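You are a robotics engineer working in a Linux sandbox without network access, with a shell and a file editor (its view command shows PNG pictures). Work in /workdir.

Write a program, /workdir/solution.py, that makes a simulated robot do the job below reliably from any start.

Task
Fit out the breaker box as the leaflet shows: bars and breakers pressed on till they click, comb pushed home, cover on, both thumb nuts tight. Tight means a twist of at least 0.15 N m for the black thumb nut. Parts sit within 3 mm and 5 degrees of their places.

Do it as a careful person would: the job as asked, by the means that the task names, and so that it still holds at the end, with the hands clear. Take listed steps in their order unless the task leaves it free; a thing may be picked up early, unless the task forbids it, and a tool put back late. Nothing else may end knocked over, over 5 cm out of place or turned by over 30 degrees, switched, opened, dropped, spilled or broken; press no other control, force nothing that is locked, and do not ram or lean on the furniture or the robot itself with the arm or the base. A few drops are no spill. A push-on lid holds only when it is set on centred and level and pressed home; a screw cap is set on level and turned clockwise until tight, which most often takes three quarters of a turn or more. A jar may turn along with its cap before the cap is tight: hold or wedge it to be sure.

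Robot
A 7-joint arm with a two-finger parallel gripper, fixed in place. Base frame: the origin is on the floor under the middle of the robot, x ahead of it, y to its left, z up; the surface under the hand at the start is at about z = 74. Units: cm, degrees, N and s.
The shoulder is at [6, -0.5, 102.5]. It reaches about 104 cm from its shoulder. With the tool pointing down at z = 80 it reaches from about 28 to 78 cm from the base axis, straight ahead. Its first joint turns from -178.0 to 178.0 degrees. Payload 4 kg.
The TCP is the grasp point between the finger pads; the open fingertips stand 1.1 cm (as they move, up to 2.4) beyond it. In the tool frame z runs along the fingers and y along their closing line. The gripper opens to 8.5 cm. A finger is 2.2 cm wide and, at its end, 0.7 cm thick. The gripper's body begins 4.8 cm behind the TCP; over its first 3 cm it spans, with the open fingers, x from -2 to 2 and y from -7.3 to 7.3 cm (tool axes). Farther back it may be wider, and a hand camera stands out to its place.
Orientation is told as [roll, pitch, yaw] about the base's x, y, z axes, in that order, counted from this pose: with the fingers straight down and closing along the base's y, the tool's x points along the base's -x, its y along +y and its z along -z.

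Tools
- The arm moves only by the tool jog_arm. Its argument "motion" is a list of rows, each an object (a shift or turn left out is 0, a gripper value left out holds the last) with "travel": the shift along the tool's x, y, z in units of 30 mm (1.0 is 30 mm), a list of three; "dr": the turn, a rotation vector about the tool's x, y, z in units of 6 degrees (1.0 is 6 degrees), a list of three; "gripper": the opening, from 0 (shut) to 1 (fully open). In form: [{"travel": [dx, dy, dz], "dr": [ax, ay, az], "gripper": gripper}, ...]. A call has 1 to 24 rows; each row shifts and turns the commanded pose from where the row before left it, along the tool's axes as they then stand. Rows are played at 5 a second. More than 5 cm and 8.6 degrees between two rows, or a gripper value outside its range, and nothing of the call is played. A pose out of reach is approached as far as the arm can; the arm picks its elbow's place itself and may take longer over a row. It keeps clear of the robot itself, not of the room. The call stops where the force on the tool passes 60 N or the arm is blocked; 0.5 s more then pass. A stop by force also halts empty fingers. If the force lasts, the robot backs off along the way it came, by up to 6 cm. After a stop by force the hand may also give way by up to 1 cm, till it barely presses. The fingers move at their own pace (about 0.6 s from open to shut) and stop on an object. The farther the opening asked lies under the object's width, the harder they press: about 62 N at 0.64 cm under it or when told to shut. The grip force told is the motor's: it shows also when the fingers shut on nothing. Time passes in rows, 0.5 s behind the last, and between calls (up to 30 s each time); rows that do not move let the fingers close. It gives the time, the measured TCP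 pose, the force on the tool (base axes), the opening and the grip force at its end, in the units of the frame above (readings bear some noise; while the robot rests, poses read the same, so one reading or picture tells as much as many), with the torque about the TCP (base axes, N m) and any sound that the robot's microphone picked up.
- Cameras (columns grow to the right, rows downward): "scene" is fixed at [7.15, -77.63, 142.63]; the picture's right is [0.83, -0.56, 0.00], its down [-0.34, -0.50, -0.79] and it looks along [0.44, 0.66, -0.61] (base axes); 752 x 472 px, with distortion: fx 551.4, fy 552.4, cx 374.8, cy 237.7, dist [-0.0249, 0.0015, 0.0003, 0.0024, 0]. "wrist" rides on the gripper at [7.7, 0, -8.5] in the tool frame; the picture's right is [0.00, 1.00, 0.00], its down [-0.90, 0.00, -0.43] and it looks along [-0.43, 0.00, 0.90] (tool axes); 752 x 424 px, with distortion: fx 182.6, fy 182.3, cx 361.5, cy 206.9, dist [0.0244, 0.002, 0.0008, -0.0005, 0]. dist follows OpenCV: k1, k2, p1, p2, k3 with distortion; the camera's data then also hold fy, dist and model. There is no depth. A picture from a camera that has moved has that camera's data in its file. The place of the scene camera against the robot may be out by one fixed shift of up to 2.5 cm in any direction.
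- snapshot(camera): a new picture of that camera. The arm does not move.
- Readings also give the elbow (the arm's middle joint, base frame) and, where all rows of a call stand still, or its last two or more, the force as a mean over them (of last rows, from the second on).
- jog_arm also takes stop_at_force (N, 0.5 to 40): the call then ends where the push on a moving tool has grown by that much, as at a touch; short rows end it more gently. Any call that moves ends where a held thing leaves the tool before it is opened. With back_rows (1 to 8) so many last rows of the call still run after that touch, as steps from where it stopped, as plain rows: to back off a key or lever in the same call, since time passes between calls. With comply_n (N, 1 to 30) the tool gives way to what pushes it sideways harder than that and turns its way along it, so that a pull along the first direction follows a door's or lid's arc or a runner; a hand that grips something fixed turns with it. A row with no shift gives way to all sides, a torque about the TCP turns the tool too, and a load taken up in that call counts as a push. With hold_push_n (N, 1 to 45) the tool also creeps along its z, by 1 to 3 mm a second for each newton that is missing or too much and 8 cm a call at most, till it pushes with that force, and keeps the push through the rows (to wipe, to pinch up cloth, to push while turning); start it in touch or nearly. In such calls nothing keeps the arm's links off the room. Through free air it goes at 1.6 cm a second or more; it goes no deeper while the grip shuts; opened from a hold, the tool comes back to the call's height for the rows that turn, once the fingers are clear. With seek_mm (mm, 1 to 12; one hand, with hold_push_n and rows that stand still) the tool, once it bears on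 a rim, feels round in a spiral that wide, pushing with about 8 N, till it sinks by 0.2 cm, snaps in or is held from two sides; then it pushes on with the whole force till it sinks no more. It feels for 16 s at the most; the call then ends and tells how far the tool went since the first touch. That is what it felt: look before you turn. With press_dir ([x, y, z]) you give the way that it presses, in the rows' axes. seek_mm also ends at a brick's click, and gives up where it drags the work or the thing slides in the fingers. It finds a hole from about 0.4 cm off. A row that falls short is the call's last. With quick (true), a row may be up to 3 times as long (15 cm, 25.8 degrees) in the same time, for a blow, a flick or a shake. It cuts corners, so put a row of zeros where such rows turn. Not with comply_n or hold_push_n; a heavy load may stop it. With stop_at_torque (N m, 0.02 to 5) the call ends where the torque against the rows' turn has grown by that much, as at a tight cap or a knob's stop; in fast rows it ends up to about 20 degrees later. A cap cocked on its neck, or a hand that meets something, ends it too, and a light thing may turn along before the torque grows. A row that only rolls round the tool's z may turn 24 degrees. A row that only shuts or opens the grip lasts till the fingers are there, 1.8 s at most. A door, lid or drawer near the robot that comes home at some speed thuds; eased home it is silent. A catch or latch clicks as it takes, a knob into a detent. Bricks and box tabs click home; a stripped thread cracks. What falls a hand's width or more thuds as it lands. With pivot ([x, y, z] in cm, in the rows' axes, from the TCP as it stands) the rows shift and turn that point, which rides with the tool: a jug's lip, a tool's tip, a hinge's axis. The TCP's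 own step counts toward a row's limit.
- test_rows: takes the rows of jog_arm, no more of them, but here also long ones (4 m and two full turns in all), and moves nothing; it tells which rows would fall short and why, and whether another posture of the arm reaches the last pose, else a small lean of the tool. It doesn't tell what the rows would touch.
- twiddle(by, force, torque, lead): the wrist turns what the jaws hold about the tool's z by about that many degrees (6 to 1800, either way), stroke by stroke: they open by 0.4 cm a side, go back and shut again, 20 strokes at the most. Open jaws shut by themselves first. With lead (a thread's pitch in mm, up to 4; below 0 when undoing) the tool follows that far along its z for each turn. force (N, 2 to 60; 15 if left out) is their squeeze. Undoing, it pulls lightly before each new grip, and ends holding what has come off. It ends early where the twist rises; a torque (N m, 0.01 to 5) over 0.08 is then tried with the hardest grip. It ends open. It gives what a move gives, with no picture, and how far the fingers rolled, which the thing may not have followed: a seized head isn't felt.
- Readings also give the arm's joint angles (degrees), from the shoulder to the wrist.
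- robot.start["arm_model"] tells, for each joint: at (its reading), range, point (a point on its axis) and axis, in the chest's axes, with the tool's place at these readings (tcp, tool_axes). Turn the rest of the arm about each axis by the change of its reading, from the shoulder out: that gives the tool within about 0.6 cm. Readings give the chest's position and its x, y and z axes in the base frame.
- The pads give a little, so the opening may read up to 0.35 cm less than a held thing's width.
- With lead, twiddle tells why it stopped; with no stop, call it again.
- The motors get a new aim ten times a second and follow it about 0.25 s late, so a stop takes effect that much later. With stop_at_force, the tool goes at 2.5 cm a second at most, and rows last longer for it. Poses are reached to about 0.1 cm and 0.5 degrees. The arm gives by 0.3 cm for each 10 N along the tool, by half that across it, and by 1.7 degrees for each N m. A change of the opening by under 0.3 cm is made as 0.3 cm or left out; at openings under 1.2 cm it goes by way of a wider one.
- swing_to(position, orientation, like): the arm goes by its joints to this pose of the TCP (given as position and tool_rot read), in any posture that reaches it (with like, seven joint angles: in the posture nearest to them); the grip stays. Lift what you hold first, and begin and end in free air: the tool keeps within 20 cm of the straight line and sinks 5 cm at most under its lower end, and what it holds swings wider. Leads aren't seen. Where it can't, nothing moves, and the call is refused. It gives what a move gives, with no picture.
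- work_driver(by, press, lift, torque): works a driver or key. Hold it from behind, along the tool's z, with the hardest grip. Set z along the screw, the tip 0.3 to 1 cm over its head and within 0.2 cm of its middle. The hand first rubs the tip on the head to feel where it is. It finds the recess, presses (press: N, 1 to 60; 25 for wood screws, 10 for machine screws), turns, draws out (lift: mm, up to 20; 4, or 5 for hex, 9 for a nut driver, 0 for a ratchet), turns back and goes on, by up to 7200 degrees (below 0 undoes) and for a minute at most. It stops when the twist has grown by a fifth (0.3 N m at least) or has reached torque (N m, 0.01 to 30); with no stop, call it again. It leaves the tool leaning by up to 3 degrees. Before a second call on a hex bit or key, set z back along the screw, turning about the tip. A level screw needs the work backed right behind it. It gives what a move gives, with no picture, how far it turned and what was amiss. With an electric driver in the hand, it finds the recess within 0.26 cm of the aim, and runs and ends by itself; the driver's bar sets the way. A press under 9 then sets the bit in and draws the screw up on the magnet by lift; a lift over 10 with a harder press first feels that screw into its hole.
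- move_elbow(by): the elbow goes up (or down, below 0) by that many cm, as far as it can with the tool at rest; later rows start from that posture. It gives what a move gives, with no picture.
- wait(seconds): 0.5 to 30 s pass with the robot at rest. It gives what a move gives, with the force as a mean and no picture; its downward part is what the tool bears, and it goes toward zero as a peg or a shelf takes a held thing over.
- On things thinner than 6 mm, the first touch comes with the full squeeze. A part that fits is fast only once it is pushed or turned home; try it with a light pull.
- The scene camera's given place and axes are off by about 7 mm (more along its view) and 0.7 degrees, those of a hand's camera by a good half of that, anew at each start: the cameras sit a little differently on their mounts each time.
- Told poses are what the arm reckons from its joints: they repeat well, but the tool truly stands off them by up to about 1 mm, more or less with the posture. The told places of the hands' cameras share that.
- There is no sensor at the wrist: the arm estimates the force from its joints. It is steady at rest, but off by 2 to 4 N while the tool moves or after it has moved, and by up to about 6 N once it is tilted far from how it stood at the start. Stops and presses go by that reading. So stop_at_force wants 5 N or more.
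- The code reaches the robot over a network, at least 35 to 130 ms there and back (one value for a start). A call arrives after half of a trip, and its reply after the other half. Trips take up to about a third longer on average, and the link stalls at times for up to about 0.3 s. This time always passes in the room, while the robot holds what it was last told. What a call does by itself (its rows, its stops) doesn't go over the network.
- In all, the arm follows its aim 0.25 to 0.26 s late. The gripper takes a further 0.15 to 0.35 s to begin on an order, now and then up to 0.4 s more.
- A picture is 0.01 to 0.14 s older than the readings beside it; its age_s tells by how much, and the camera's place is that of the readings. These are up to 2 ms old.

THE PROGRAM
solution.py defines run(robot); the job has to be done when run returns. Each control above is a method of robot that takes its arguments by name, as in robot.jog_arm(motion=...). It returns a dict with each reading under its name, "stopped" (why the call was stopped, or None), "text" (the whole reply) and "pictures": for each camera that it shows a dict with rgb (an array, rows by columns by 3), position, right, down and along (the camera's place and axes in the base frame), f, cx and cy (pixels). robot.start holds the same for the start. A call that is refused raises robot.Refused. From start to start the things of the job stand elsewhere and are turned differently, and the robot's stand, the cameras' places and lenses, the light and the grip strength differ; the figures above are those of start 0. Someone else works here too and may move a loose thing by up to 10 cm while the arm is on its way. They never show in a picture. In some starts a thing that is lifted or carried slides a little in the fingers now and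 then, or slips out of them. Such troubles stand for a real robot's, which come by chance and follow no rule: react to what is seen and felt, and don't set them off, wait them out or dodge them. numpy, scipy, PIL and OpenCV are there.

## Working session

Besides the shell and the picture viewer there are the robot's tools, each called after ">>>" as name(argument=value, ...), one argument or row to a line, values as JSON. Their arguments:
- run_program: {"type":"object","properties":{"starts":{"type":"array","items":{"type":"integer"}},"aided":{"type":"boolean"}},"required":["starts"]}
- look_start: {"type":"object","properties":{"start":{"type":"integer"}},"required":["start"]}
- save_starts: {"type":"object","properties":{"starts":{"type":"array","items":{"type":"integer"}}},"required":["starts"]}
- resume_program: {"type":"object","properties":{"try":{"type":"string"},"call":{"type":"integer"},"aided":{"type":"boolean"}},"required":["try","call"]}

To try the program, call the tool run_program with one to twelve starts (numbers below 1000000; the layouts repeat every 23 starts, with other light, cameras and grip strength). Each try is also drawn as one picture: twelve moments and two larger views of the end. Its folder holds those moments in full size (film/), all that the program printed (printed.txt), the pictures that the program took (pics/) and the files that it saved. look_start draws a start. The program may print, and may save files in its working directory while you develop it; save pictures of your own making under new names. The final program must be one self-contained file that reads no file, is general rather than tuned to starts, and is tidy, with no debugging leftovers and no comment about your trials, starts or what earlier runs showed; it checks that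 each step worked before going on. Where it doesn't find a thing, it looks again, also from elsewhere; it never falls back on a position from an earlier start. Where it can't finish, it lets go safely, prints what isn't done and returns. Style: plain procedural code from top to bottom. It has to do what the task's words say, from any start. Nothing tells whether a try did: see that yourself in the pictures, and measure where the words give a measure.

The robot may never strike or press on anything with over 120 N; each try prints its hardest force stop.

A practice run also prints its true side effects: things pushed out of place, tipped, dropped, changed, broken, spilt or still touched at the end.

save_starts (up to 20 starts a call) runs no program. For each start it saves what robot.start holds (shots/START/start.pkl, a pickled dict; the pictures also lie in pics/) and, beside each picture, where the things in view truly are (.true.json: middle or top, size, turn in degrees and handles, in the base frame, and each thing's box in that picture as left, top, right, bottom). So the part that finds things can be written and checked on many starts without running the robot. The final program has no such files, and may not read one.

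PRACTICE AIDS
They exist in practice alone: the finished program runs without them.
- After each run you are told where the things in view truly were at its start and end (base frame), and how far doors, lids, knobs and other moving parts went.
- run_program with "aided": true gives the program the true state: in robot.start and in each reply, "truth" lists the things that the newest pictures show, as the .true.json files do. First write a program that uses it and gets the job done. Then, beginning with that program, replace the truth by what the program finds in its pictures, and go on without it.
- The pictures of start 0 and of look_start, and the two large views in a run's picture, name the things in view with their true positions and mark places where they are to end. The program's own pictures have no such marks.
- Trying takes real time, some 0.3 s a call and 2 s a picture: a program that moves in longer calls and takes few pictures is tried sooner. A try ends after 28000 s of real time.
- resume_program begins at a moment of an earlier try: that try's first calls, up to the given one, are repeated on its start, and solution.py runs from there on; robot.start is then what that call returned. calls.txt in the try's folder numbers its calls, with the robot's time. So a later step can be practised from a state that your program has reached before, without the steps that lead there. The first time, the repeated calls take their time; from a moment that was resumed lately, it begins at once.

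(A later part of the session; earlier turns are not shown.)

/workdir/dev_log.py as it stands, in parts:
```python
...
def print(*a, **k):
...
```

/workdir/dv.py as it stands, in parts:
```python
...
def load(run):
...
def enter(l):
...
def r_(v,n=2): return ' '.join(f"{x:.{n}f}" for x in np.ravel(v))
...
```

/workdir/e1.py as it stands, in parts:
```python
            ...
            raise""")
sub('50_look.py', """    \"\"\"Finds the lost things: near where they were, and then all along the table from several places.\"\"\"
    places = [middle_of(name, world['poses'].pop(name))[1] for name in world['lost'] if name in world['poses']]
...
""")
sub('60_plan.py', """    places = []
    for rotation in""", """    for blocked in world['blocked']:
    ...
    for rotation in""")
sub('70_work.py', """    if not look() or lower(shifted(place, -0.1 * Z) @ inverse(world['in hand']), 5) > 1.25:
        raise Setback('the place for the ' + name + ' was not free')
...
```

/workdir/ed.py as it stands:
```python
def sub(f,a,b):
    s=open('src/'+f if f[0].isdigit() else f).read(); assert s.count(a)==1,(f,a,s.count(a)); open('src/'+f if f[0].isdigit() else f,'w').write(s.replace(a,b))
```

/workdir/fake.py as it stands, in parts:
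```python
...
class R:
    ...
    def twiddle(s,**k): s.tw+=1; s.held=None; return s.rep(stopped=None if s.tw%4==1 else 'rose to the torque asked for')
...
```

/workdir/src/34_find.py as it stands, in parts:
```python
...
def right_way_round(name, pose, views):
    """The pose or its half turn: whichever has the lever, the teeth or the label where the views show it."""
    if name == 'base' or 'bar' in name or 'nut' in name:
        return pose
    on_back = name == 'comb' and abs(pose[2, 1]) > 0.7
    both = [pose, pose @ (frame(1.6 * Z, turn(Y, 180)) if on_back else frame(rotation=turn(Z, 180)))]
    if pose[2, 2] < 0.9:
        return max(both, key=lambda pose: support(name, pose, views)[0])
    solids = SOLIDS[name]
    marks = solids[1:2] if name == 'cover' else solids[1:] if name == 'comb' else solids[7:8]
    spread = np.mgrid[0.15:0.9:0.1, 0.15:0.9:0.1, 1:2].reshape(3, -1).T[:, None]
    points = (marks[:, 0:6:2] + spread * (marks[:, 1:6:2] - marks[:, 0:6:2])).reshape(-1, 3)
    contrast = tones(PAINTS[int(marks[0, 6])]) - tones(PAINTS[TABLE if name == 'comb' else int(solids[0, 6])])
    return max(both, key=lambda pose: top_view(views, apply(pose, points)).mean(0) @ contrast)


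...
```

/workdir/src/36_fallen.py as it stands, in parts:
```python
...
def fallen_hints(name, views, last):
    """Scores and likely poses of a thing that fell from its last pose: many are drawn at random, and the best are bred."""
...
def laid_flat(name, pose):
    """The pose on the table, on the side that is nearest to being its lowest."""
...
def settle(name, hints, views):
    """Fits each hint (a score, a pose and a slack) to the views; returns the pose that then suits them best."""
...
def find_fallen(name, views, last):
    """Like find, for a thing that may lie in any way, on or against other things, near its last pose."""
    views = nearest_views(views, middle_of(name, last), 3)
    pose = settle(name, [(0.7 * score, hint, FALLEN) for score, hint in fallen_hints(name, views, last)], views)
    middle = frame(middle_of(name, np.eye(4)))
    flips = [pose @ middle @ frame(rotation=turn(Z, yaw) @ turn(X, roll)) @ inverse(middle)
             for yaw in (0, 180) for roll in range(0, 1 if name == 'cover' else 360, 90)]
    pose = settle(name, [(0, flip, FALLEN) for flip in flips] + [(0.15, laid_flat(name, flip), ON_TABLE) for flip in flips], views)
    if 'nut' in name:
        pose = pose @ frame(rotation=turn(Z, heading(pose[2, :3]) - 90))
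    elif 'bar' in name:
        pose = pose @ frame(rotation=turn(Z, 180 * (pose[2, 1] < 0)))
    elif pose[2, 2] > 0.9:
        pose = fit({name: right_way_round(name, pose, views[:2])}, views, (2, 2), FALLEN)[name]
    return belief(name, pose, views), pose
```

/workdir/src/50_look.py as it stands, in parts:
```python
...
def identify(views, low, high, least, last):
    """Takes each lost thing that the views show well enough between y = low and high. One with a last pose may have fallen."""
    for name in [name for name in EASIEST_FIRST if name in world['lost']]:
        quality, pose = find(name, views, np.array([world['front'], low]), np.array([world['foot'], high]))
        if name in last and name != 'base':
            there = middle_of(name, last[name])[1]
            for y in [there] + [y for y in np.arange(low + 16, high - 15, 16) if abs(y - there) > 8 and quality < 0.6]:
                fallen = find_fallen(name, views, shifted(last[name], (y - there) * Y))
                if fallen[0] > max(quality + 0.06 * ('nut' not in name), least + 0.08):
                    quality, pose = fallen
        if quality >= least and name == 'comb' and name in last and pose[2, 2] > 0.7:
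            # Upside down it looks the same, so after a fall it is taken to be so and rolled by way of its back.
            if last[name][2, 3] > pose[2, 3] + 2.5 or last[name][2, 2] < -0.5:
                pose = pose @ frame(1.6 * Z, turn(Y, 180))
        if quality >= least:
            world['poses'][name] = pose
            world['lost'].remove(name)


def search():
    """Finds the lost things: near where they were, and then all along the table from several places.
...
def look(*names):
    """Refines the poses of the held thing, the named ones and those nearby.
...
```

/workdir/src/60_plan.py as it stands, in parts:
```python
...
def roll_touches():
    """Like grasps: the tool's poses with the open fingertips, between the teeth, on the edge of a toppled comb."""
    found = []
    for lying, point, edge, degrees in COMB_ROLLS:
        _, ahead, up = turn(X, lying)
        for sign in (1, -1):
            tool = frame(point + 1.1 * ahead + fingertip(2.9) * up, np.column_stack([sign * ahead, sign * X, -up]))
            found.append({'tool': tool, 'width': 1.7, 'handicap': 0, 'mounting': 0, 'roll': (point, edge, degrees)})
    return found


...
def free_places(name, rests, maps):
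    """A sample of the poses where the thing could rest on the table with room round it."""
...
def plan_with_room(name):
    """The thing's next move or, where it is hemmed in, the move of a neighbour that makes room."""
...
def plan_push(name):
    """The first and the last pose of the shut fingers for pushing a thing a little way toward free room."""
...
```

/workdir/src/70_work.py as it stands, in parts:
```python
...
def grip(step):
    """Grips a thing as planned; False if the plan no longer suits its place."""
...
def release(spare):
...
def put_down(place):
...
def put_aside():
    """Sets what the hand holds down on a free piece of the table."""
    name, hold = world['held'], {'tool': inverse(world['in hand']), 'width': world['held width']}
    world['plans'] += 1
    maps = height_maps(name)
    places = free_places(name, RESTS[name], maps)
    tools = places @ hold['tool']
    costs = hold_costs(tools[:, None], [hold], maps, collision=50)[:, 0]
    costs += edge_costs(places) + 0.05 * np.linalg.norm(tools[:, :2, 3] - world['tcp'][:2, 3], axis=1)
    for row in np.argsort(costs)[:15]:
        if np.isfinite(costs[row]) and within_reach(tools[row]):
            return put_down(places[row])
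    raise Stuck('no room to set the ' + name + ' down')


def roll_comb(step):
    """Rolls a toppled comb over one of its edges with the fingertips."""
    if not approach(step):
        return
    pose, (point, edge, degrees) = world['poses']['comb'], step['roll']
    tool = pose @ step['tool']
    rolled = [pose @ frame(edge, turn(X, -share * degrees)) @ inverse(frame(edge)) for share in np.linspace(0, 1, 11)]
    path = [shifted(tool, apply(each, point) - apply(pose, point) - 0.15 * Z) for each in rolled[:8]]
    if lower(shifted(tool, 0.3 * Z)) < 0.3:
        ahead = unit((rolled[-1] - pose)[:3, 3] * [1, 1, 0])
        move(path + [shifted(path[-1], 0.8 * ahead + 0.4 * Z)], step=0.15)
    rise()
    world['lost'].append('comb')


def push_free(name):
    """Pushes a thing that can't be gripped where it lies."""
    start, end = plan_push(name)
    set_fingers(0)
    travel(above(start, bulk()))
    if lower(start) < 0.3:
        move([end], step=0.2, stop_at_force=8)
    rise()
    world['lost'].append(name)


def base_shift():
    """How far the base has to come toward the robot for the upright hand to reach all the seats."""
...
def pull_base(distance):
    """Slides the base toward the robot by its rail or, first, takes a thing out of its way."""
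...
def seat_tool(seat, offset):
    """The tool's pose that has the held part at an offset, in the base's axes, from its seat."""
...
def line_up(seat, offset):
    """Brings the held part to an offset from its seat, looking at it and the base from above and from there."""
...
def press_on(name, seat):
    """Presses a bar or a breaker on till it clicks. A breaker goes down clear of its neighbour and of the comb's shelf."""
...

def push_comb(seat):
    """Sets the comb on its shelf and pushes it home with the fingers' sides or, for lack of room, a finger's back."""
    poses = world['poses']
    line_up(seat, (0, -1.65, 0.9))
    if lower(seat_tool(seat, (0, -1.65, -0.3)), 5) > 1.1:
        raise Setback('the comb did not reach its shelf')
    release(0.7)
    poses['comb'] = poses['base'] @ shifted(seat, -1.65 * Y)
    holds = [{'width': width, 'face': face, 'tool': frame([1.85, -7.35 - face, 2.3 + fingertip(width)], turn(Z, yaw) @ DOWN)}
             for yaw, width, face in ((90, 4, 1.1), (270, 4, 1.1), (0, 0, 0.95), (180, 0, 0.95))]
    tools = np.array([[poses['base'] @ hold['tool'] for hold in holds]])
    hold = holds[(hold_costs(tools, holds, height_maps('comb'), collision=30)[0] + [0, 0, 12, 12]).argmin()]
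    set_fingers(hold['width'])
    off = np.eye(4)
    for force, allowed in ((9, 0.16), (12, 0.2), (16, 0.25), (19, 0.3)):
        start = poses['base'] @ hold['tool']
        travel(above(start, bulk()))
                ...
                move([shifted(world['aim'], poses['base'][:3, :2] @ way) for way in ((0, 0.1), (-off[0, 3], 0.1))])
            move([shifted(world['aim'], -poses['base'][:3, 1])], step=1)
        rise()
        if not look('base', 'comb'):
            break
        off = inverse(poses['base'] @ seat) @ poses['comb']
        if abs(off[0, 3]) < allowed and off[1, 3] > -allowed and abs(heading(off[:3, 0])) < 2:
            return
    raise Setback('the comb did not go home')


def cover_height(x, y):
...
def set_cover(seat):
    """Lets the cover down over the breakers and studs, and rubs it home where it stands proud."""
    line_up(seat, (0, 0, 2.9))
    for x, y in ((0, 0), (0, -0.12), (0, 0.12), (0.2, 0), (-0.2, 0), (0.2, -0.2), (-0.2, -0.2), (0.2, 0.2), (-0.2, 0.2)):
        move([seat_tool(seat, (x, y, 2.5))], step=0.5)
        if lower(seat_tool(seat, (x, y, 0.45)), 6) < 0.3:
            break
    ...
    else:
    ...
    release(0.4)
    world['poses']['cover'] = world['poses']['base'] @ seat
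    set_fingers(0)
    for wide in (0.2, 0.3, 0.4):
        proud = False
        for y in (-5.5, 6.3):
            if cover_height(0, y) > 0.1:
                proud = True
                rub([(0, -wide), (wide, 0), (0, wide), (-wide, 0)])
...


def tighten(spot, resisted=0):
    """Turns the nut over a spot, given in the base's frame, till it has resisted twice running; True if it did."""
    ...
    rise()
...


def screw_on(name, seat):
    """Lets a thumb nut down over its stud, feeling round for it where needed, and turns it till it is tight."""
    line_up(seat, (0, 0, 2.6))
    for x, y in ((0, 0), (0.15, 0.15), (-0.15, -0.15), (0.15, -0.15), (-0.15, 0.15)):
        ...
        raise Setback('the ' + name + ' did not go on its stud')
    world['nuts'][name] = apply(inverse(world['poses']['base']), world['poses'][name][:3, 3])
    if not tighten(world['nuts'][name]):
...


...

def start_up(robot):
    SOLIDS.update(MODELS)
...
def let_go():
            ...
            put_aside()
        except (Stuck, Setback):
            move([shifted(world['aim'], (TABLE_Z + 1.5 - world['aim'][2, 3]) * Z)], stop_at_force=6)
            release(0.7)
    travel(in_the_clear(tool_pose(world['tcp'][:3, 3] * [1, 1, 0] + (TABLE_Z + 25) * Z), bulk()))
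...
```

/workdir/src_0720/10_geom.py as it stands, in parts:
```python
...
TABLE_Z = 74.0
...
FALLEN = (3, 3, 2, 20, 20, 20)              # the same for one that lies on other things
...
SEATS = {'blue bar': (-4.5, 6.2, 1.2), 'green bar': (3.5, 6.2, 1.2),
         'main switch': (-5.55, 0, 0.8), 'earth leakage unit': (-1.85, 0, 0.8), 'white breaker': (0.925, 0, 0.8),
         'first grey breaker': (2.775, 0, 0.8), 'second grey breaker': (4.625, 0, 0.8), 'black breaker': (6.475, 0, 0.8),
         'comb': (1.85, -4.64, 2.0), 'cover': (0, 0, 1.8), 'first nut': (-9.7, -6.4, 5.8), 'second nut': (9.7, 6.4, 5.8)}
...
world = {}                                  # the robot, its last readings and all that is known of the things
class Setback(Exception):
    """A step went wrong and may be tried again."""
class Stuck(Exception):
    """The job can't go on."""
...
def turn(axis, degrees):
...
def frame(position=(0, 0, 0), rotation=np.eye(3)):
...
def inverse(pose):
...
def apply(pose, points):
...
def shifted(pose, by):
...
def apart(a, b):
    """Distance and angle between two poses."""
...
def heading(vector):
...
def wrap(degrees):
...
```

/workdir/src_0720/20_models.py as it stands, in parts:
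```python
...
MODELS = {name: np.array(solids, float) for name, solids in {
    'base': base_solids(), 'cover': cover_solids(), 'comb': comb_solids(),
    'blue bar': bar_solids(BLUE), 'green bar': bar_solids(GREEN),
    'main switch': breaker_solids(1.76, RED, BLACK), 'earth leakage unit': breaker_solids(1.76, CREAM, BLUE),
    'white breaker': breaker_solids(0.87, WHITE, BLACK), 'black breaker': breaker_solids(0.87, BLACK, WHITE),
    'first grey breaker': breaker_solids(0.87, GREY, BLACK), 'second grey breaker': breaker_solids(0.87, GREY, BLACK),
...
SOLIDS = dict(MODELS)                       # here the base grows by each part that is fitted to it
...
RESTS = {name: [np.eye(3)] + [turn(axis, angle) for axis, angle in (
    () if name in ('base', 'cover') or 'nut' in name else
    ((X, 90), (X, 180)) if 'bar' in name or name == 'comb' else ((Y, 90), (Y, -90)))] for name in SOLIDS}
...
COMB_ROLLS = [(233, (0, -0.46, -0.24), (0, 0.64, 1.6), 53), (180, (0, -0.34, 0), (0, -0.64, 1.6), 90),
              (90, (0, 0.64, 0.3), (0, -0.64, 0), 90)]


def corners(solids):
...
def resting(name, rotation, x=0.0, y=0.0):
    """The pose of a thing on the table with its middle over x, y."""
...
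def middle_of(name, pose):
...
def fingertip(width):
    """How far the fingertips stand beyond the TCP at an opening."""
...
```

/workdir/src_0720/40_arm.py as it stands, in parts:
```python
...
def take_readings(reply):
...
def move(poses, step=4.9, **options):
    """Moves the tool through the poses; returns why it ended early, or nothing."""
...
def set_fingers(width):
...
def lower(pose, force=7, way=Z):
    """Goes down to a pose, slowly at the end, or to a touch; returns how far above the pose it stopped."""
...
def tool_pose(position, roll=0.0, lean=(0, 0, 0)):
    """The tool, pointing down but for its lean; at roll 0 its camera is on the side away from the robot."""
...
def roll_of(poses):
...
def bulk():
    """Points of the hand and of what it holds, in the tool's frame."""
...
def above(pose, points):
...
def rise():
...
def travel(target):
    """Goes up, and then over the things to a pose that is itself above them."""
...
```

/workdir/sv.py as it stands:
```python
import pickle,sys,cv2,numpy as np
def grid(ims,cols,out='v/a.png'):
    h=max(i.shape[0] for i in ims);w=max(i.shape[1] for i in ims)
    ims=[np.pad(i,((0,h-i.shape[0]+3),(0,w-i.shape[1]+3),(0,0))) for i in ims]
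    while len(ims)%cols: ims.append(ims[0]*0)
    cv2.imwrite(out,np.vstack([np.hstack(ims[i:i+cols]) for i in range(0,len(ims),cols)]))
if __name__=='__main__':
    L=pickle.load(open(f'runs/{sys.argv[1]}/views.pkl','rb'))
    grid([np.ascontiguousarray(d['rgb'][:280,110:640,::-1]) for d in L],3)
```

```bash
cd /workdir; cp -r src src_1200; cat > /tmp/e.py <<'EOF'
from ed import sub
# --- comb: shelve / push
sub('70_work.py','''def push_comb(seat):
    """Sets the comb on its shelf and pushes it home with the fingers' sides or, for lack of room, a finger's back."""
    poses = world['poses']
    line_up(seat, (0, -1.65, 0.9))
    if lower(seat_tool(seat, (0, -1.65, -0.3)), 5) > 1.1:
        raise Setback('the comb did not reach its shelf')
    release(0.7)
    poses['comb'] = poses['base'] @ shifted(seat, -1.65 * Y)
''','''def set_comb(seat):
    """Sets the comb on its shelf, in front of the breakers."""
    line_up(seat, (0, -1.65, 0.9))
    if lower(seat_tool(seat, (0, -1.65, -0.3)), 5) > 1.1:
        raise Setback('the comb did not reach its shelf')
    release(0.7)
    world['poses']['comb'] = world['poses']['base'] @ shifted(seat, -1.65 * Y)


def push_comb():
    """Pushes the comb home with the fingers' sides or, for lack of room, a finger's back."""
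    poses, seat = world['poses'], frame(SEATS['comb'])
''')
sub('70_work.py','''            return
    raise Setback('the comb did not go home')
''','''            return
    if off[1, 3] < -0.5:                    # its teeth miss their slots when it lies upside down
        poses['comb'] = poses['comb'] @ UPSIDE_DOWN
    raise Setback('the comb did not go home')
''')
sub('70_work.py','''    """Lets the cover down over the breakers and studs, and rubs it home where it stands proud."""
''','''    """Lets the cover down over the breakers and studs."""
''')
sub('70_work.py','''    world['poses']['cover'] = world['poses']['base'] @ seat
    set_fingers(0)
''','''    world['poses']['cover'] = world['poses']['base'] @ seat


def rub_cover():
    """Rubs the cover home where it stands proud."""
    set_fingers(0)
''')
sub('70_work.py','''def screw_on(name, seat):
    """Lets a thumb nut down over its stud, feeling round for it where needed, and turns it till it is tight."""
''','''def set_nut(name, seat):
    """Lets a thumb nut down over its stud, feeling round for it where needed."""
''')
s=open('src/70_work.py').read()
a=s.index("    world['nuts'][name] = apply(inverse(world['poses']['base']), world['poses'][name][:3, 3])"); b=s.index('def start_up')
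s=s[:a].rstrip('\n')+'''


def come_over_nut(name):
    """Brings the open fingers down round a nut that is on its stud."""
    for _ in range(3):
        set_fingers(3.7)
        travel(above(nut_tool(name), bulk()))
        if look('base') and lower(nut_tool(name)) < 0.3:
            return
    raise Stuck('the ' + name + ' is not on its stud as it should be')


def screw_down(name):
    """Turns a nut that is on its stud, in the fingers or not, till it is tight."""
    world['nuts'][name] = apply(inverse(world['poses']['base']), world['poses'][name][:3, 3])
    if not world['held']:
        world['nuts'][name] = SEATS[name]
        del world['poses'][name]
        come_over_nut(name)
    tighten(name)


def check_nut(name):
    """Tries a nut again, since the cover may have settled under the other one."""
    come_over_nut(name)
    tighten(name, 1)


def lies_at_seat(name):
    """Whether the comb, the cover or a nut has dropped just where it was to be let down."""
    pose = inverse(world['poses']['base']) @ world['poses'][name]
    x, y, z = middle_of(name, pose) - middle_of(name, frame(SEATS[name]))
    yaw = wrap(2 * heading(pose[:3, 0])) / 2
    if name == 'comb':
        return abs(x) < 0.6 and -2.6 < y < 0.4 and abs(z) < 0.4 and abs(yaw) < 12
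    if name == 'cover':
        return np.hypot(x, y) < 0.7 and z < 1.1 and abs(heading(pose[:3, 0])) < 5
    return 'nut' in name and np.hypot(x, y) < 0.45 and z < 1.7


def bring(name):
    """Makes the next move in bringing a part to its seat; True once it is there."""
    if len(SOLIDS['base']) == len(MODELS['base']) and base_shift():
        pull_base(base_shift())
        return False
    step = plan_with_room(name)
    if not step:
        push_free(name)
    elif 'roll' in step:
        roll_comb(step)
    elif not grip(step):
        return False
    elif step['seat'] is None:
        put_down(step['place'])
    elif name == 'comb':
        set_comb(step['seat'])
    elif name == 'cover':
        set_cover(step['seat'])
    elif 'nut' in name:
        set_nut(name, step['seat'])
    else:
        press_on(name, step['seat'])
    return bool(step) and 'roll' not in step and step['seat'] is not None


def fit_part(name):
    """Takes a part, by way of the table where it must be turned or taken anew, and mounts it."""
    world['part'], world['pushes'], was_there = name, 0, False
    for _ in range(16):
        try:
            rise()
            search()
            if world['held']:
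                put_aside()
            if (not was_there and lies_at_seat(name)) or bring(name):
                was_there = True
                if name == 'comb':
                    push_comb()
                elif name == 'cover':
                    rub_cover()
                elif 'nut' in name:
                    screw_down(name)
                SOLIDS['base'] = np.vstack([SOLIDS['base'], MODELS[name] + np.r_[np.repeat(SEATS[name], 2), 0, 0]])
                world['poses'].pop(name, None)
                return
        except Setback as setback:
            print('Trying again:', setback)
    raise Stuck('too many setbacks with the ' + name)


'''+s[b:]
a=s.index('def tighten'); b=s.index('def set_nut')
s=s[:a]+'''def nut_tool(name, roll=0.0):
    """The tool's pose round a nut that is on its stud."""
    x, y, _ = world['nuts'][name]
    return tool_pose(apply(world['poses']['base'], [x, y, 6.4 + fingertip(2.48)]), roll)


def tighten(name, resisted=0):
    """Turns the nut between the fingers till it has resisted twice running."""
    for _ in range(10):
        set_fingers(3.7)
        move([nut_tool(name, roll_of(world['aim']))], step=0.5)
        reply = world['robot'].twiddle(by=1080, lead=1, torque=0.3)
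        take_readings(reply)
        world['aim'] = world['tcp']
        resisted = resisted + 1 if 'torque asked for' in str(reply['stopped']) else 0
        if resisted == 2 or 'nothing' in str(reply['stopped']):
            break
    set_fingers(3.7)
    rise()
    if resisted < 2:
        raise Stuck('the ' + name + ' does not get tight')


'''+s[b:]
open('src/70_work.py','w').write(s)
sub('70_work.py','''    start, end = plan_push(name)
''','''    world['pushes'] += 1
    if world['pushes'] > 5:
        raise Stuck('no way to take the ' + name)
    start, end = plan_push(name)
''')
sub('70_work.py','''    places = free_places(name, RESTS[name], maps)
    tools = places @ hold['tool']
''','''    as_it_is = laid_flat(name, world['poses'][name])[:3, :3]
    usual = any(rest[2] @ as_it_is[2] > 0.9 for rest in RESTS[name])
    places = free_places(name, RESTS[name] + [as_it_is] * (not usual), maps)
    tools = places @ hold['tool']
''')
sub('70_work.py','''    pose, (point, edge, degrees) = world['poses']['comb'], step['roll']
''','''    pose, (lying, point, edge, degrees) = world['poses']['comb'], step['roll']
    pose = resting('comb', turn(Z, heading(pose[:3, 0])) @ turn(X, lying), *middle_of('comb', pose)[:2])
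''')
sub('60_plan.py',"'roll': (point, edge, degrees)}","'roll': (lying, point, edge, degrees)}")
sub('70_work.py','''        except (Stuck, Setback):
            move([shifted(world['aim'], (TABLE_Z + 1.5''','''        except (Stuck, Setback):
            move([shifted(world['aim'], max(world['front'] + 8 - world['aim'][0, 3], 0) * X)])
            move([shifted(world['aim'], (TABLE_Z + 1.5''')
sub('50_look.py','''            # Upside down it looks the same, so after a fall it is taken to be so and rolled by way of its back.
            if last[name][2, 3] > pose[2, 3] + 2.5 or last[name][2, 2] < -0.5:
                pose = pose @ frame(1.6 * Z, turn(Y, 180))
''','''            # Upside down it looks the same, so where it has tumbled it is taken to be so and rolled by way of its back.
            tumbled = last[name][2, 3] > pose[2, 3] + 2.5 and apart(last[name], pose)[1] > 50
            if tumbled or last[name][2, 2] < -0.5:
                pose = pose @ UPSIDE_DOWN
''')
sub('34_find.py',"(frame(1.6 * Z, turn(Y, 180)) if on_back","(UPSIDE_DOWN if on_back")
sub('20_models.py','''              (90, (0, 0.64, 0.3), (0, -0.64, 0), 90)]
''','''              (90, (0, 0.64, 0.3), (0, -0.64, 0), 90)]
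UPSIDE_DOWN = frame(1.6 * Z, turn(Y, 180))  # turns the comb over, end for end
''')
EOF
python /tmp/e.py; grep -n "" runs/038_start81/log.txt | awk '/DROP/ {print}' | cut -c1-120; awk '$1>=557 && $1<=600' runs/038_start81/log.txt | cut -c1-200 | head -20;  awk '$1>=1890' runs/038_start81/log.txt | cut -c1-200 | head -20
```

```text
32:  80   139 DROP blue bar [54.24, 50.31, 81.48] row 3 slow
60: 148   274 DROP green bar [54.77, 49.52, 86.25] row 18 
89: 219   406 DROP main switch [57.18, 4.94, 89.34] row 2 slow
111: 269   501 DROP earth leakage unit [61.9, 24.34, 90.08] row 5 
145: 352   646 DROP white breaker [55.28, 13.69, 90.06] row 4 
179: 437   815 DROP first grey breaker [56.6, 3.88, 90.09] row 8 
229: 557  1085 DROP second grey breaker [57.19, -5.56, 88.71] row 2 slow
341: 829  1759 DROP black breaker [57.09, -7.1, 81.48] row 3 slow
364: 884  1875 DROP comb [50.67, -2.11, 86.39] row 1 
493:1189  2471 DROP cover [60.95, -0.34, 85.34] row 1 
735:1890  3646 DROP first nut [50.73, 9.44, 85.09] row 3 slow
787:2017  3871 DROP second nut [54.86, -1.46, 85.94] row 9 
 557  1085 DROP second grey breaker [57.19, -5.56, 88.71] row 2 slow
 559  1092 PRINT Trying again: it slipped out of the fingers
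 559  1092 SEARCH ['second grey breaker']
 568  1101 scan#98:3 truth second grey breaker {(58.0, -4.9, 78.6): 7} in base ['4.6 0.9 4.6']
 568  1101 find second grey breaker q0.09 45.8 0.2 77.6 up 0 0 1 yaw -78
 568  1101 fallen second grey breaker q0.12 53.1 -4.7 77.2 up 0.0 -0.1 1.0
 589  1152 scan#101:7 truth second grey breaker {(58.0, -4.9, 78.6): 7} in base ['4.6 0.9 4.6']
 589  1152 find second grey breaker q0.05 50.2 19.1 77.5 up -0 -0 1 yaw -179
 589  1152 fallen second grey breaker q0.15 52.2 1.6 79.9 up -0.0 0.5 -0.9
 589  1152 fallen second grey breaker q0.24 63.8 -31.1 80.6 up -0.4 -0.0 -0.9
 589  1152 fallen second grey breaker q0.43 54.0 -6.4 77.6 up -0.0 0.0 -1.0
 589  1152 fallen second grey breaker q0.27 64.0 -26.6 80.4 up 0.4 0.2 -0.9
 589  1152 fallen second grey breaker q0.09 52.4 2.0 78.0 up 0.0 -1.0 -0.0
 589  1152 fallen second grey breaker q0.31 52.4 9.5 80.5 up 0.0 1.0 -0.0
 589  1152 fallen second grey breaker q0.17 45.0 19.2 77.6 up -0.0 0.0 -1.0
1890  3646 DROP first nut [50.73, 9.44, 85.09] row 3 slow
1892  3652 PRINT Trying again: it slipped out of the fingers
1893  3653 SEARCH ['first nut']
1902  3661 scan#310:3 truth first nut {(50.7, 9.5, 81.1): 0} in base ['-9.8 -6.4 7.1']
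1902  3661 find first nut q0.32 42.7 7.3 74.7 up -0 -0 1 yaw 0
1902  3661 fallen first nut q0.80 50.7 9.4 81.6 up 0.0 0.1 -1.0
1904  3661 GRIP first nut w2.5 h8 at 50 9 84 t41 r14 > 56 -29 77 t45 r87
1908  3681 look#313 True first nut q0.69/30 d[-0.02 -0.02 -0.00 /-0.0 0.0 -0.0] err[0.06 -0.03 0.54]
1910  3688 lower 0.00 F 3 -0 0 xy -0.02 0.01
1911  3689 shut 2.43
1912  3690 STOP stopped in row 2: the held thing left the tool; the commanded pose is now the measured one [] [49.93, 8.65, 86.32] [-42.3, 37.1, -46.8, 134.4, 14.4, -11.6, 17.5] [3.1, 0.8, 0.5]
1913  3691 PRINT Trying again: it slipped out of the fingers
1913  3691 SEARCH ['first nut']
1922  3699 scan#314:3 truth first nut {(50.7, 9.5, 81.1): 0} in base ['-9.8 -6.4 7.1']
1922  3699 find first nut q0.30 42.7 7.4 74.7 up -0 -0 1 yaw 0
1922  3699 fallen first nut q0.79 50.7 9.5 81.6 up 0.0 0.1 -1.0
1924  3699 GRIP first nut w2.5 h8 at 50 10 84 t40 r-36 > 57 -27 77 t45 r100
1928  3720 look#317 True first nut q0.73/33 d[0.01 -0.01 -0.00 /-0.0 0.0 -0.1] err[0.05 -0.05 0.51]
1930  3726 lower 0.02 F 2 -0 1 xy 0.01 -0.01
1931  3727 shut 2.43
```

```bash
cd /workdir; export OMP_NUM_THREADS=1 OPENBLAS_NUM_THREADS=1; cat > /tmp/e.py <<'EOF'
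from ed import sub
s=open('src/70_work.py').read()
a=s.index('def bring(name)'); b=s.index('def start_up')
s=s[:a]+'''def mount(name, seat):
    if name == 'comb':
        set_comb(seat)
    elif name == 'cover':
        set_cover(seat)
    elif 'nut' in name:
        set_nut(name, seat)
    else:
        press_on(name, seat)


def fasten(name):
    if name == 'comb':
        push_comb()
    elif name == 'cover':
        rub_cover()
    elif 'nut' in name:
        screw_down(name)


def bring(name):
    """Makes the next move in bringing a part to its seat; True once it is there."""
    if len(SOLIDS['base']) == len(MODELS['base']) and base_shift():
        pull_base(base_shift())
        return False
    step = plan_with_room(name)
    if not step:
        push_free(name)
    elif 'roll' in step:
        roll_comb(step)
    elif grip(step):
        if step['seat'] is not None:
            mount(name, step['seat'])
            return True
        put_down(step['place'])
    return False


def fit_part(name):
    """Takes a part, by way of the table where it must be turned or taken anew, and mounts it."""
    world['part'], world['pushes'], arrivals = name, 0, 0
    for _ in range(16):
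        try:
            rise()
            search()
            if world['held']:
                put_aside()
            if (arrivals < 2 and lies_at_seat(name)) or bring(name):
                arrivals += 1
                fasten(name)
                SOLIDS['base'] = np.vstack([SOLIDS['base'], MODELS[name] + np.r_[np.repeat(SEATS[name], 2), 0, 0]])
                del world['poses'][name]
                return
        except Setback as setback:
            print('Trying again:', setback)
    raise Stuck('too many setbacks with the ' + name)


'''+s[b:]
open('src/70_work.py','w').write(s)
sub('70_work.py','''        del world['poses'][name]
        come_over_nut(name)''','''        come_over_nut(name)''')
sub('36_fallen.py','''    pose = settle(name, [(0.7 * score, hint, FALLEN) for score, hint in fallen_hints(name, views, last)], views)
''','''    hints = fallen_hints(name, views, last)
    seat = world['poses']['base'] @ frame(SEATS[name])
    if np.hypot(*(seat - last)[:2, 3]) < 4:
        hints += [(hints[0][0], seat @ frame((0, y, 0.3))) for y in np.arange(-1.8, 1.9, 0.6)]
    pose = settle(name, [(0.7 * score, hint, FALLEN) for score, hint in hints], views)
''')
EOF
python /tmp/e.py; cat > t81.py <<'EOF'
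from dv import *
for run,i,n in (('038_start81',98,'second grey breaker'),('038_start81',310,'first nut'),('038_start81',187,'comb'),('038_start109',118,'comb'),('038_start94',170,'comb'),('038_start103',132,'cover')):
    L=load(run); last=L[i-1]['world']['poses'][n]
    V=[enter(L[k]) for k in range(i,i+3)]
    t=time.time(); q,p=find_fallen(n,V,last); world['poses'][n]=p; o=inverse(world['poses']['base'])@p
    print(run,n,round(q,2),r_(middle_of(n,o)),r_(p[2,:3]),lies_at_seat(n),round(time.time()-t),flush=True); del L
EOF
python t81.py
```

```text
038_start81 second grey breaker 0.7 4.67 0.84 4.71 -0.01 -0.13 0.99 False 37
038_start81 first nut 0.79 -9.70 -6.41 7.15 0.00 0.10 1.00 True 13
038_start81 comb 0.81 1.90 -6.28 2.85 0.00 0.04 1.00 True 20
038_start109 comb 0.84 1.89 -5.13 2.54 0.00 -1.00 -0.02 True 19
038_start94 comb 0.85 1.73 -5.92 2.88 0.00 0.04 1.00 True 19
038_start103 cover 0.92 -0.00 0.02 4.62 -0.00 0.00 1.00 True 69
```

```bash
cd /workdir; awk '/===== comb/{p=1} /===== cover/{p=0} p' runs/038_start109/log.txt | sed -n 28,70p | cut -c1-220; cat chk.py; cat bj.py
```

```text
 767  1540 look#126 True comb q0.65/78 d[0.08 -0.11 -0.00 /-0.0 0.0 0.8] err[0.03 0.59 -0.00 -0]
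 769  1548 lower -0.08 F 1 -2 -2 xy -0.02 -0.02
 770  1549 shut 1.31
 774  1555 look#127 True comb* q0.86/60 d[0.14 -0.06 0.00 /0.0 0.0 -0.1] err[0.71 -0.17 -0.07 -1] | base q0.80/465 d[-0.06 -0.01 0.00 /0.0 -0.0 -0.0] err[0.03 -0.24 0.01 -0]
 776  1562 lower -0.05 F -2 -1 -2 xy 0.00 -0.01
 778  1563 look#128 True comb* q0.83/62 d[0.00 -0.01 0.00 /0.0 0.0 0.1] err[0.73 -0.21 0.01 -0] | base q0.63/538 d[0.02 0.03 0.00 /-0.0 -0.0 -0.1] err[0.06 -0.25 0.01 -0]
 780  1568 lower 0.29 F -2 -1 -1 xy 0.06 -0.07
 785  1578 lower 0.03 F -1 -1 -1 xy -0.05 0.00
 790  1584 SEARCH ['comb']
 799  1598 scan#130:3 truth comb {(50.8, 0.4, 91.7): 43, (50.7, -7.5, 91.7): 43, (50.7, -15.6, 91.7): 43} in base ['-6.2 -7.5 17.7', '1.7 -7.5 17.7', '9.8 -7.5 17.7']
 799  1598 find comb q0.29 45.1 -13.8 75.0 up -0 1 0 yaw -90
 799  1598 fallen comb q0.59 48.4 -7.7 75.6 up 0.1 -0.9 0.4
 799  1598 look#129 False 
 799  1598 PRINT Trying again: the comb did not go home
 800  1598 PUSH comb 48.4 -7.7 75.6 up 0.1 -0.9 0.4 from 44.9 -1.7 77.7 to 46.9 -5.2 77.7 t0
 801  1630 heard thud F [0.4, -0.2, -3.2]
 801  1630 shut 0.0
 803  1638 lower -0.05 F 0 -1 -1 xy -0.03 -0.03
 805  1644 SEARCH ['comb']
 814  1654 scan#133:3 truth comb {(47.9, -17.9, 74.8): 180} in base ['12.1 -10.3 0.8']
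 814  1654 find comb q0.51 47.9 -18.2 74.8 up 0 0 1 yaw -27
 814  1654 fallen comb q0.70 47.9 -18.2 74.8 up -0.0 0.0 -1.0
 816  1654 GRIP comb w1.7 h0 at 47 -20 78 t0 r-95 > seat t0 r-95
 820  1680 look#136 True comb q0.66/107 d[-0.04 -0.04 0.00 /0.0 -0.0 0.6] err[0.03 -0.37 0.00 -0]
 822  1686 lower 0.03 F -3 0 -1 xy 0.00 0.04
 824  1693 rolled ((0, -0.34, 0), (0, -0.64, 1.6), 90) F 0 -1 -2 up -0.0 -0.0 -1.0
 824  1693 SEARCH ['comb']
 833  1703 scan#137:3 truth comb {(47.4, -18.7, 75.0): 90} in base ['12.9 -10.8 1.0']
 833  1703 find comb q0.77 47.4 -18.9 75.0 up -0 1 0 yaw 152
 833  1703 fallen comb q0.77 47.4 -18.9 75.0 up -0.0 1.0 0.0
 835  1703 GRIP comb w1.7 h0 at 47 -20 78 t0 r-95 > seat t0 r-95
 839  1720 look#140 True comb q0.68/104 d[-0.00 -0.00 -0.03 /0.0 -0.3 -0.0] err[0.00 -0.25 0.04 -1]
 841  1726 lower -0.02 F -2 2 -2 xy -0.02 0.05
 843  1732 rolled ((0, 0.64, 0.3), (0, -0.64, 0), 90) F -2 1 -2 up -0.0 1.0 -0.0
 843  1732 SEARCH ['comb']
 852  1742 scan#141:3 truth comb {(47.5, -18.4, 75.0): 90} in base ['12.6 -10.7 1.0']
 852  1742 find comb q0.78 47.5 -18.7 75.0 up -0 1 -0 yaw 153
 852  1742 fallen comb q0.78 47.5 -18.7 75.0 up -0.0 1.0 -0.0
 854  1742 GRIP comb w1.7 h0 at 47 -20 78 t0 r-94 > seat t0 r-94
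 858  1760 look#144 True comb q0.69/104 d[0.03 -0.00 -0.02 /0.0 -0.1 -0.0] err[-0.05 -0.31 0.04 -1]
 860  1765 lower -0.02 F -1 0 -1 xy 0.03 0.03
 862  1772 rolled ((0, 0.64, 0.3), (0, -0.64, 0), 90) F -1 -1 -2 up -0.0 1.0 -0.0
 862  1772 SEARCH ['comb']
from dv import *
import re
for run in sorted(glob.glob(f'runs/{sys.argv[1]}_*')):
    L=pickle.load(open(run+'/looks.pkl','rb'))['looks']; T={}
    for l in L:
        b=[t for t in l['truth'] if 'base' in t['name']]
        if not b: continue
        B=frame(np.array(b[0]['centre'])-3.8*Z,turn(Z,b[0]['yaw']))
        for t in l['truth']:
            for k,n in TN.items():
                if k in t['name'] and n in('comb','blue bar','green bar','cover'): T[n]=(apply(inverse(B),t['centre'])-SEATS[n]-middle_of(n,np.eye(4)),wrap(2*(t['yaw']-b[0]['yaw']))/2,t['tilt'])
    tw=[re.findall(r'\[([^\]]*)\]',l)[-1].split(',')[-1]+('T' if 'torque asked' in l else '') for l in open(run+'/log.txt') if ' twiddle ' in l]
    print(run[9:],' | '.join(f"{n[:3]} {r_(v[0])} {v[1]:.0f}" for n,v in sorted(T.items())),''.join('T' if 'T' in x else '.' for x in tw))
from dv import *
for run in sorted(glob.glob(f'runs/{sys.argv[1]}_*')):
    L=pickle.load(open(run+'/looks.pkl','rb'))['looks']; out=[]
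    for l in L:
        b=[t for t in l['truth'] if 'base' in t['name']]; c=[t for t in l['truth'] if 'comb' in t['name']]
        w=l['world']
        if not b or 'cover' in w['poses'] or not w['plans']: continue
        B=frame(np.array(b[0]['centre'])-3.8*Z,turn(Z,b[0]['yaw']))
        s=f"[{r_(b[0]['centre'][:2])} {b[0]['yaw']}"+(f" c {r_((apply(inverse(B),c[0]['centre'])-SEATS['comb'])[:2])} {wrap(2*(c[0]['yaw']-b[0]['yaw']))/2:.0f}" if c else '')+']'
        if not out or s!=out[-1][1]: out.append((l['call'],s))
    print(run[9:],' '.join(f'{a}{s}' for a,s in out))
```

```bash
cd /workdir; for f in runs/03[678]_start*/log.txt; do awk -v f=$f '/ rolled \(/{r=$0; sub(/.*rolled /,"",r); sub(/ F .* up/," up",r); getline; getline; t=$0; sub(/.*comb /,"",t); sub(/ in base.*/,"",t); print substr(f,6,12), substr(r,1,16), substr(r,length(r)-16), e, t} /look#.*True comb q/{e=$0; sub(/.*err/,"",e)}' $f; done | cut -c1-150
```

```text
036_start48/ ((0, -0.34, 0),   up -0.0 0.0 -1.0 [0.13 -0.02 -0.00 0] {(57.3, 36.3, 75.0): 90}
036_start48/ ((0, -0.46, -0.2  up 0.0 -0.9 -0.4 [0.32 0.08 -0.80 -0] {(56.9, 36.3, 75.0): 90}
036_start53/ ((0, -0.34, 0),  ) up 0.0 0.0 -1.0 [0.01 0.18 -0.00 0] {(67.5, 34.4, 75.0): 90}
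036_start53/ ((0, 0.64, 0.3), ) up -0.0 1.0 0.0 [0.08 0.14 0.04 -1]   76   132 SEARCH ['comb']
036_start53/ ((0, 0.64, 0.3), ) up 0.0 1.0 -0.0 [-0.00 0.16 0.04 -0] {(56.9, 45.3, 74.8): 0}
036_start57/ ((0, -0.34, 0),  ) up 0.0 0.0 -1.0 [0.12 0.09 -0.00 0] {(69.1, -15.3, 75.0): 90}
037_start91/ ((0, -0.34, 0),  up -0.0 -0.0 -1.0 [0.03 0.05 -0.00 0] {(49.8, 40.4, 75.0): 90}
037_start91/ ((0, 0.64, 0.3), ) up 0.0 1.0 -0.0 [0.02 -0.03 0.04 0] {(50.9, 40.9, 74.8): 0}
037_start91/ ((0, -0.34, 0),  ) up 0.0 0.0 -1.0 [0.04 0.01 -0.00 -1] {(54.9, 30.4, 75.0): 90}
037_start91/ ((0, 0.64, 0.3), 0) up 0.0 1.0 0.0 [0.00 0.05 0.04 0] {(53.2, 29.7, 74.8): 180}
037_start91/ ((0, -0.34, 0),   up 0.0 -0.0 -1.0 [0.01 0.04 -0.00 -0] {(54.1, 30.1, 75.0): 90}
037_start91/ ((0, 0.64, 0.3), ) up 0.0 1.0 -0.0 [-0.01 -0.03 0.04 -0] {(53.0, 29.6, 74.8): 180}
037_start91/ ((0, -0.34, 0),  up -0.0 -0.0 -1.0 [0.04 0.00 -0.00 -1] {(53.8, 30.0, 75.0): 90}
037_start91/ ((0, 0.64, 0.3),  up -0.0 1.0 -0.0 [-0.03 -0.02 0.04 -0] {(53.4, 29.8, 75.0): 90}
037_start91/ ((0, 0.64, 0.3), ) up 0.0 1.0 -0.0 [0.05 0.05 0.04 -1] {(54.5, 30.2, 74.8): 0}
038_start103 ((0, 0.64, 0.3), ) up -0.0 1.0 0.0 [0.09 0.08 0.04 -0] {(66.9, 24.7, 75.0): 90}
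038_start103 ((0, 0.64, 0.3), 0) up 0.0 1.0 0.0 [0.02 0.14 0.04 0] {(65.6, 24.4, 74.8): 0}
038_start108 ((0, 0.64, 0.3),  up -0.0 1.0 -0.0 [0.01 0.08 0.04 -0] {(67.3, 6.2, 74.8): 180}
038_start108 ((0, -0.34, 0),  ) up 0.0 0.0 -1.0 [-0.09 0.13 -0.00 0] {(67.3, 6.3, 74.8): 180}
038_start108 ((0, -0.34, 0),  ) up 0.0 0.0 -1.0 [-0.04 0.08 -0.00 -1] {(67.1, 5.5, 75.0): 90}
038_start108 ((0, 0.64, 0.3), 0) up 0.0 1.0 0.0 [-0.06 0.13 0.04 0] {(66.9, 4.8, 75.0): 90}
038_start108 ((0, 0.64, 0.3), ) up -0.0 1.0 0.0 [-0.08 0.05 0.04 -0] {(65.4, 6.6, 74.8): 0}
038_start109 ((0, -0.34, 0),  up -0.0 -0.0 -1.0 [0.03 -0.37 0.00 -0] {(47.4, -18.7, 75.0): 90}
038_start109 ((0, 0.64, 0.3),  up -0.0 1.0 -0.0 [0.00 -0.25 0.04 -1] {(47.5, -18.4, 75.0): 90}
038_start109 ((0, 0.64, 0.3),  up -0.0 1.0 -0.0 [-0.05 -0.31 0.04 -1] {(47.6, -18.2, 75.0): 90}
038_start109 ((0, 0.64, 0.3),  up -0.0 1.0 -0.0 [-0.04 -0.31 0.04 -1] {(47.1, -19.2, 74.8): 0}
038_start81/ ((0, -0.34, 0),   up -0.0 0.0 -1.0 [0.06 0.00 -0.00 -0] {(54.9, 18.3, 75.0): 90}
038_start81/ ((0, 0.64, 0.3),  up -0.0 1.0 -0.2 [0.06 -0.05 0.04 -0] {(55.0, 18.4, 75.0): 90}
038_start81/ ((0, 0.64, 0.3), ) up 0.0 1.0 -0.2 [-0.01 -0.00 0.08 -0] {(55.0, 18.4, 75.0): 90}
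038_start81/ ((0, 0.64, 0.3),  up -0.0 1.0 -0.1 [-0.05 -0.01 -0.06 -0] {(55.2, 19.0, 75.0): 90}
038_start81/ ((0, 0.64, 0.3),  up -0.0 1.0 -0.2 [0.06 0.02 -0.00 0] {(55.2, 18.9, 75.0): 90}
038_start81/ ((0, 0.64, 0.3),  up -0.0 1.0 -0.2 [-0.00 0.00 -0.03 1] {(55.2, 19.1, 75.0): 90}
038_start81/ ((0, 0.64, 0.3),  up -0.0 1.0 -0.2 [-0.01 -0.01 -0.02 0] {(55.3, 19.4, 75.0): 90}
038_start81/ ((0, 0.64, 0.3),  up -0.0 1.0 -0.2 [-0.00 -0.05 -0.05 -0] {(55.9, 20.5, 75.0): 90}
038_start81/ ((0, 0.64, 0.3),  up -0.0 1.0 -0.2 [0.04 -0.05 -0.06 -1] {(55.8, 20.7, 75.0): 90}
038_start81/ ((0, 0.64, 0.3),  up -0.0 1.0 -0.2 [0.03 -0.10 -0.07 0] {(56.2, 21.3, 75.0): 90}
038_start81/ ((0, 0.64, 0.3),  up -0.0 1.0 -0.2 [-0.00 -0.05 -0.13 -0] {(56.9, 22.4, 75.0): 90}
038_start81/ ((0, 0.64, 0.3), ) up 0.0 1.0 -0.2 [-0.00 -0.07 -0.07 0] {(58.0, 24.2, 75.0): 90}
038_start81/ ((0, 0.64, 0.3),  up -0.0 1.0 -0.2 [-0.05 -0.06 -0.11 -0] {(59.1, 26.1, 75.0): 90}
038_start81/ ((0, 0.64, 0.3), ) up -0.0 1.0 0.2 [-0.05 -0.07 -0.17 0] 1168  2403 ===== cover
038_start92/ ((0, -0.34, 0),  up -0.0 -0.0 -1.0 [0.01 0.07 -0.00 0] {(57.4, 2.2, 75.0): 90}
038_start92/ ((0, 0.64, 0.3),  up -0.0 1.0 -0.0 [-0.04 0.05 0.04 -0] {(58.3, 1.7, 74.8): 180}
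038_start92/ ((0, -0.34, 0),  ) up 0.0 0.0 -1.0 [0.00 0.03 -0.00 0] {(57.6, 2.1, 75.0): 90}
038_start92/ ((0, 0.64, 0.3), ) up 0.0 1.0 -0.0 [-0.05 0.07 0.04 0] {(56.0, 3.1, 75.0): 90}
038_start92/ ((0, 0.64, 0.3),  up -0.0 1.0 -0.0 [-0.02 0.04 0.04 -0] {(56.8, 2.5, 74.8): 180}
038_start92/ ((0, -0.34, 0),  ) up 0.0 0.0 -1.0 [0.02 0.09 -0.00 -0] {(56.1, 3.0, 75.0): 90}
038_start92/ ((0, 0.64, 0.3),  up -0.0 1.0 -0.0 [-0.06 0.04 0.04 -0] {(55.0, 3.6, 75.0): 90}
038_start92/ ((0, 0.64, 0.3),  up -0.0 1.0 -0.0 [0.01 0.07 0.04 0] {(53.5, 4.4, 74.8): 0}
038_start95/ ((0, -0.34, 0),   up 0.0 -0.0 -1.0 [0.09 -0.14 -0.00 -0] {(63.6, 9.9, 75.0): 90}
038_start95/ ((0, 0.64, 0.3), 0) up 0.0 1.0 0.0 [0.08 -0.08 0.04 -1] {(63.8, 8.9, 74.8): 0}
038_start96/ ((0, -0.34, 0),   up -0.0 0.0 -1.0 [0.09 -0.10 -0.00 -0] {(66.3, 7.1, 75.0): 90}
038_start96/ ((0, 0.64, 0.3), ) up 0.0 1.0 -0.0 [0.06 -0.06 0.04 -0] {(66.2, 6.9, 75.0): 90}
038_start96/ ((0, 0.64, 0.3),  up -0.0 1.0 -0.0 [0.03 -0.12 0.04 0] {(66.4, 8.9, 75.0): 90}
038_start96/ ((0, 0.64, 0.3),  up -0.0 1.0 -0.0 [0.05 -0.06 0.04 0] {(66.6, 10.9, 75.0): 90}
038_start96/ ((0, 0.64, 0.3),  up -0.0 1.0 -0.0 [0.09 -0.02 0.04 0] {(66.8, 12.9, 75.0): 90}
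038_start96/ ((0, 0.64, 0.3),  up -0.0 1.0 -0.0 [0.12 -0.09 0.04 0] {(67.0, 14.9, 74.8): 0}
038_start96/ ((0, -0.34, 0),  ) up 0.0 0.0 -1.0 [0.14 -0.06 -0.00 0] {(66.4, 12.6, 75.0): 90}
038_start96/ ((0, 0.64, 0.3),  up -0.0 1.0 -0.0 [0.07 -0.05 0.04 0] {(66.7, 14.8, 74.8): 0}
038_start99/ ((0, 0.64, 0.3), 0) up 0.0 1.0 0.0 [0.06 0.08 0.04 -0] {(64.7, 14.8, 75.0): 90}
038_start99/ ((0, 0.64, 0.3), ) up -0.0 1.0 0.0 [0.12 0.07 0.04 -0] {(61.6, 17.0, 75.0): 90}
038_start99/ ((0, 0.64, 0.3), 0) up 0.0 1.0 0.0 [0.15 0.08 0.04 0] {(61.3, 15.5, 75.0): 90}
038_start99/ ((0, 0.64, 0.3), 0) up 0.0 1.0 0.0 [0.07 0.04 0.04 -0] {(61.1, 14.7, 75.0): 90}
038_start99/ ((0, -0.34, 0),   up -0.0 0.0 -1.0 [0.15 0.01 -0.00 -0] {(61.1, 14.9, 75.0): 90}
038_start99/ ((0, 0.64, 0.3), ) up -0.0 1.0 0.0 [0.15 0.01 0.04 -0] {(61.2, 14.1, 75.0): 90}
038_start99/ ((0, 0.64, 0.3), 0) up 0.0 1.0 0.0 [0.04 0.10 0.04 0] {(60.2, 15.4, 75.0): 90}
038_start99/ ((0, 0.64, 0.3), 0) up 0.0 1.0 0.0 [0.14 0.05 0.04 0] {(59.9, 14.1, 75.0): 90}
038_start99/ ((0, 0.64, 0.3), ) up 0.0 1.0 -0.0 [0.17 0.01 0.04 1] {(61.2, 17.7, 74.8): 0}
```

```bash
cd /workdir; export OMP_NUM_THREADS=1 OPENBLAS_NUM_THREADS=1; cat > t91.py <<'EOF'
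from dv import *
L=load('037_start91'); seen=set()
for i,l in enumerate(L):
    for t in l['truth']:
        if 'comb' in t['name'] and tuple(t['centre']) not in seen and t['centre'][2]<75.2:
            seen.add(tuple(t['centre'])); print(i,{k:v for k,v in t.items() if k not in('name','box')})
EOF
python t91.py; grep -l "roll" *.py | head -20
```

```text
0 {'centre': [53.2, 44.2, 74.8], 'size': [11.0, 2.1, 1.6], 'yaw': -43.0, 'tilt': 0, 'foot_top_z': [74.0, 75.6]}
63 {'centre': [49.0, 40.0, 74.8], 'size': [11.0, 2.1, 1.6], 'yaw': -65.0, 'tilt': 180, 'foot_top_z': [74.0, 75.6]}
67 {'centre': [49.8, 40.4, 75.0], 'size': [11.0, 2.1, 1.6], 'yaw': -65.0, 'tilt': 90, 'foot_top_z': [74.0, 76.1]}
71 {'centre': [50.9, 40.9, 74.8], 'size': [11.0, 2.1, 1.6], 'yaw': -65.0, 'tilt': 0, 'foot_top_z': [74.0, 75.6]}
75 {'centre': [55.8, 30.8, 74.8], 'size': [11.0, 2.1, 1.6], 'yaw': -66.0, 'tilt': 0, 'foot_top_z': [74.0, 75.6]}
79 {'centre': [54.9, 30.4, 75.0], 'size': [11.0, 2.1, 1.6], 'yaw': -67.0, 'tilt': 90, 'foot_top_z': [74.0, 76.1]}
83 {'centre': [53.2, 29.7, 74.8], 'size': [11.0, 2.1, 1.6], 'yaw': -67.0, 'tilt': 180, 'foot_top_z': [74.0, 75.6]}
87 {'centre': [54.1, 30.1, 75.0], 'size': [11.0, 2.1, 1.6], 'yaw': -67.0, 'tilt': 90, 'foot_top_z': [74.0, 76.1]}
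91 {'centre': [53.0, 29.6, 74.8], 'size': [11.0, 2.1, 1.6], 'yaw': -67.0, 'tilt': 180, 'foot_top_z': [74.0, 75.6]}
95 {'centre': [53.8, 30.0, 75.0], 'size': [11.0, 2.1, 1.6], 'yaw': -68.0, 'tilt': 90, 'foot_top_z': [74.0, 76.1]}
99 {'centre': [53.4, 29.8, 75.0], 'size': [11.0, 2.1, 1.6], 'yaw': -68.0, 'tilt': 90, 'foot_top_z': [74.0, 76.1]}
103 {'centre': [54.5, 30.2, 74.8], 'size': [11.0, 2.1, 1.6], 'yaw': -69.0, 'tilt': 0, 'foot_top_z': [74.0, 75.6]}
dev_log.py
dev_survey.py
fake.py
p1.py
sc1.py
solution.py
t77.py
t77b.py
tp.py
tr.py
ts.py
```

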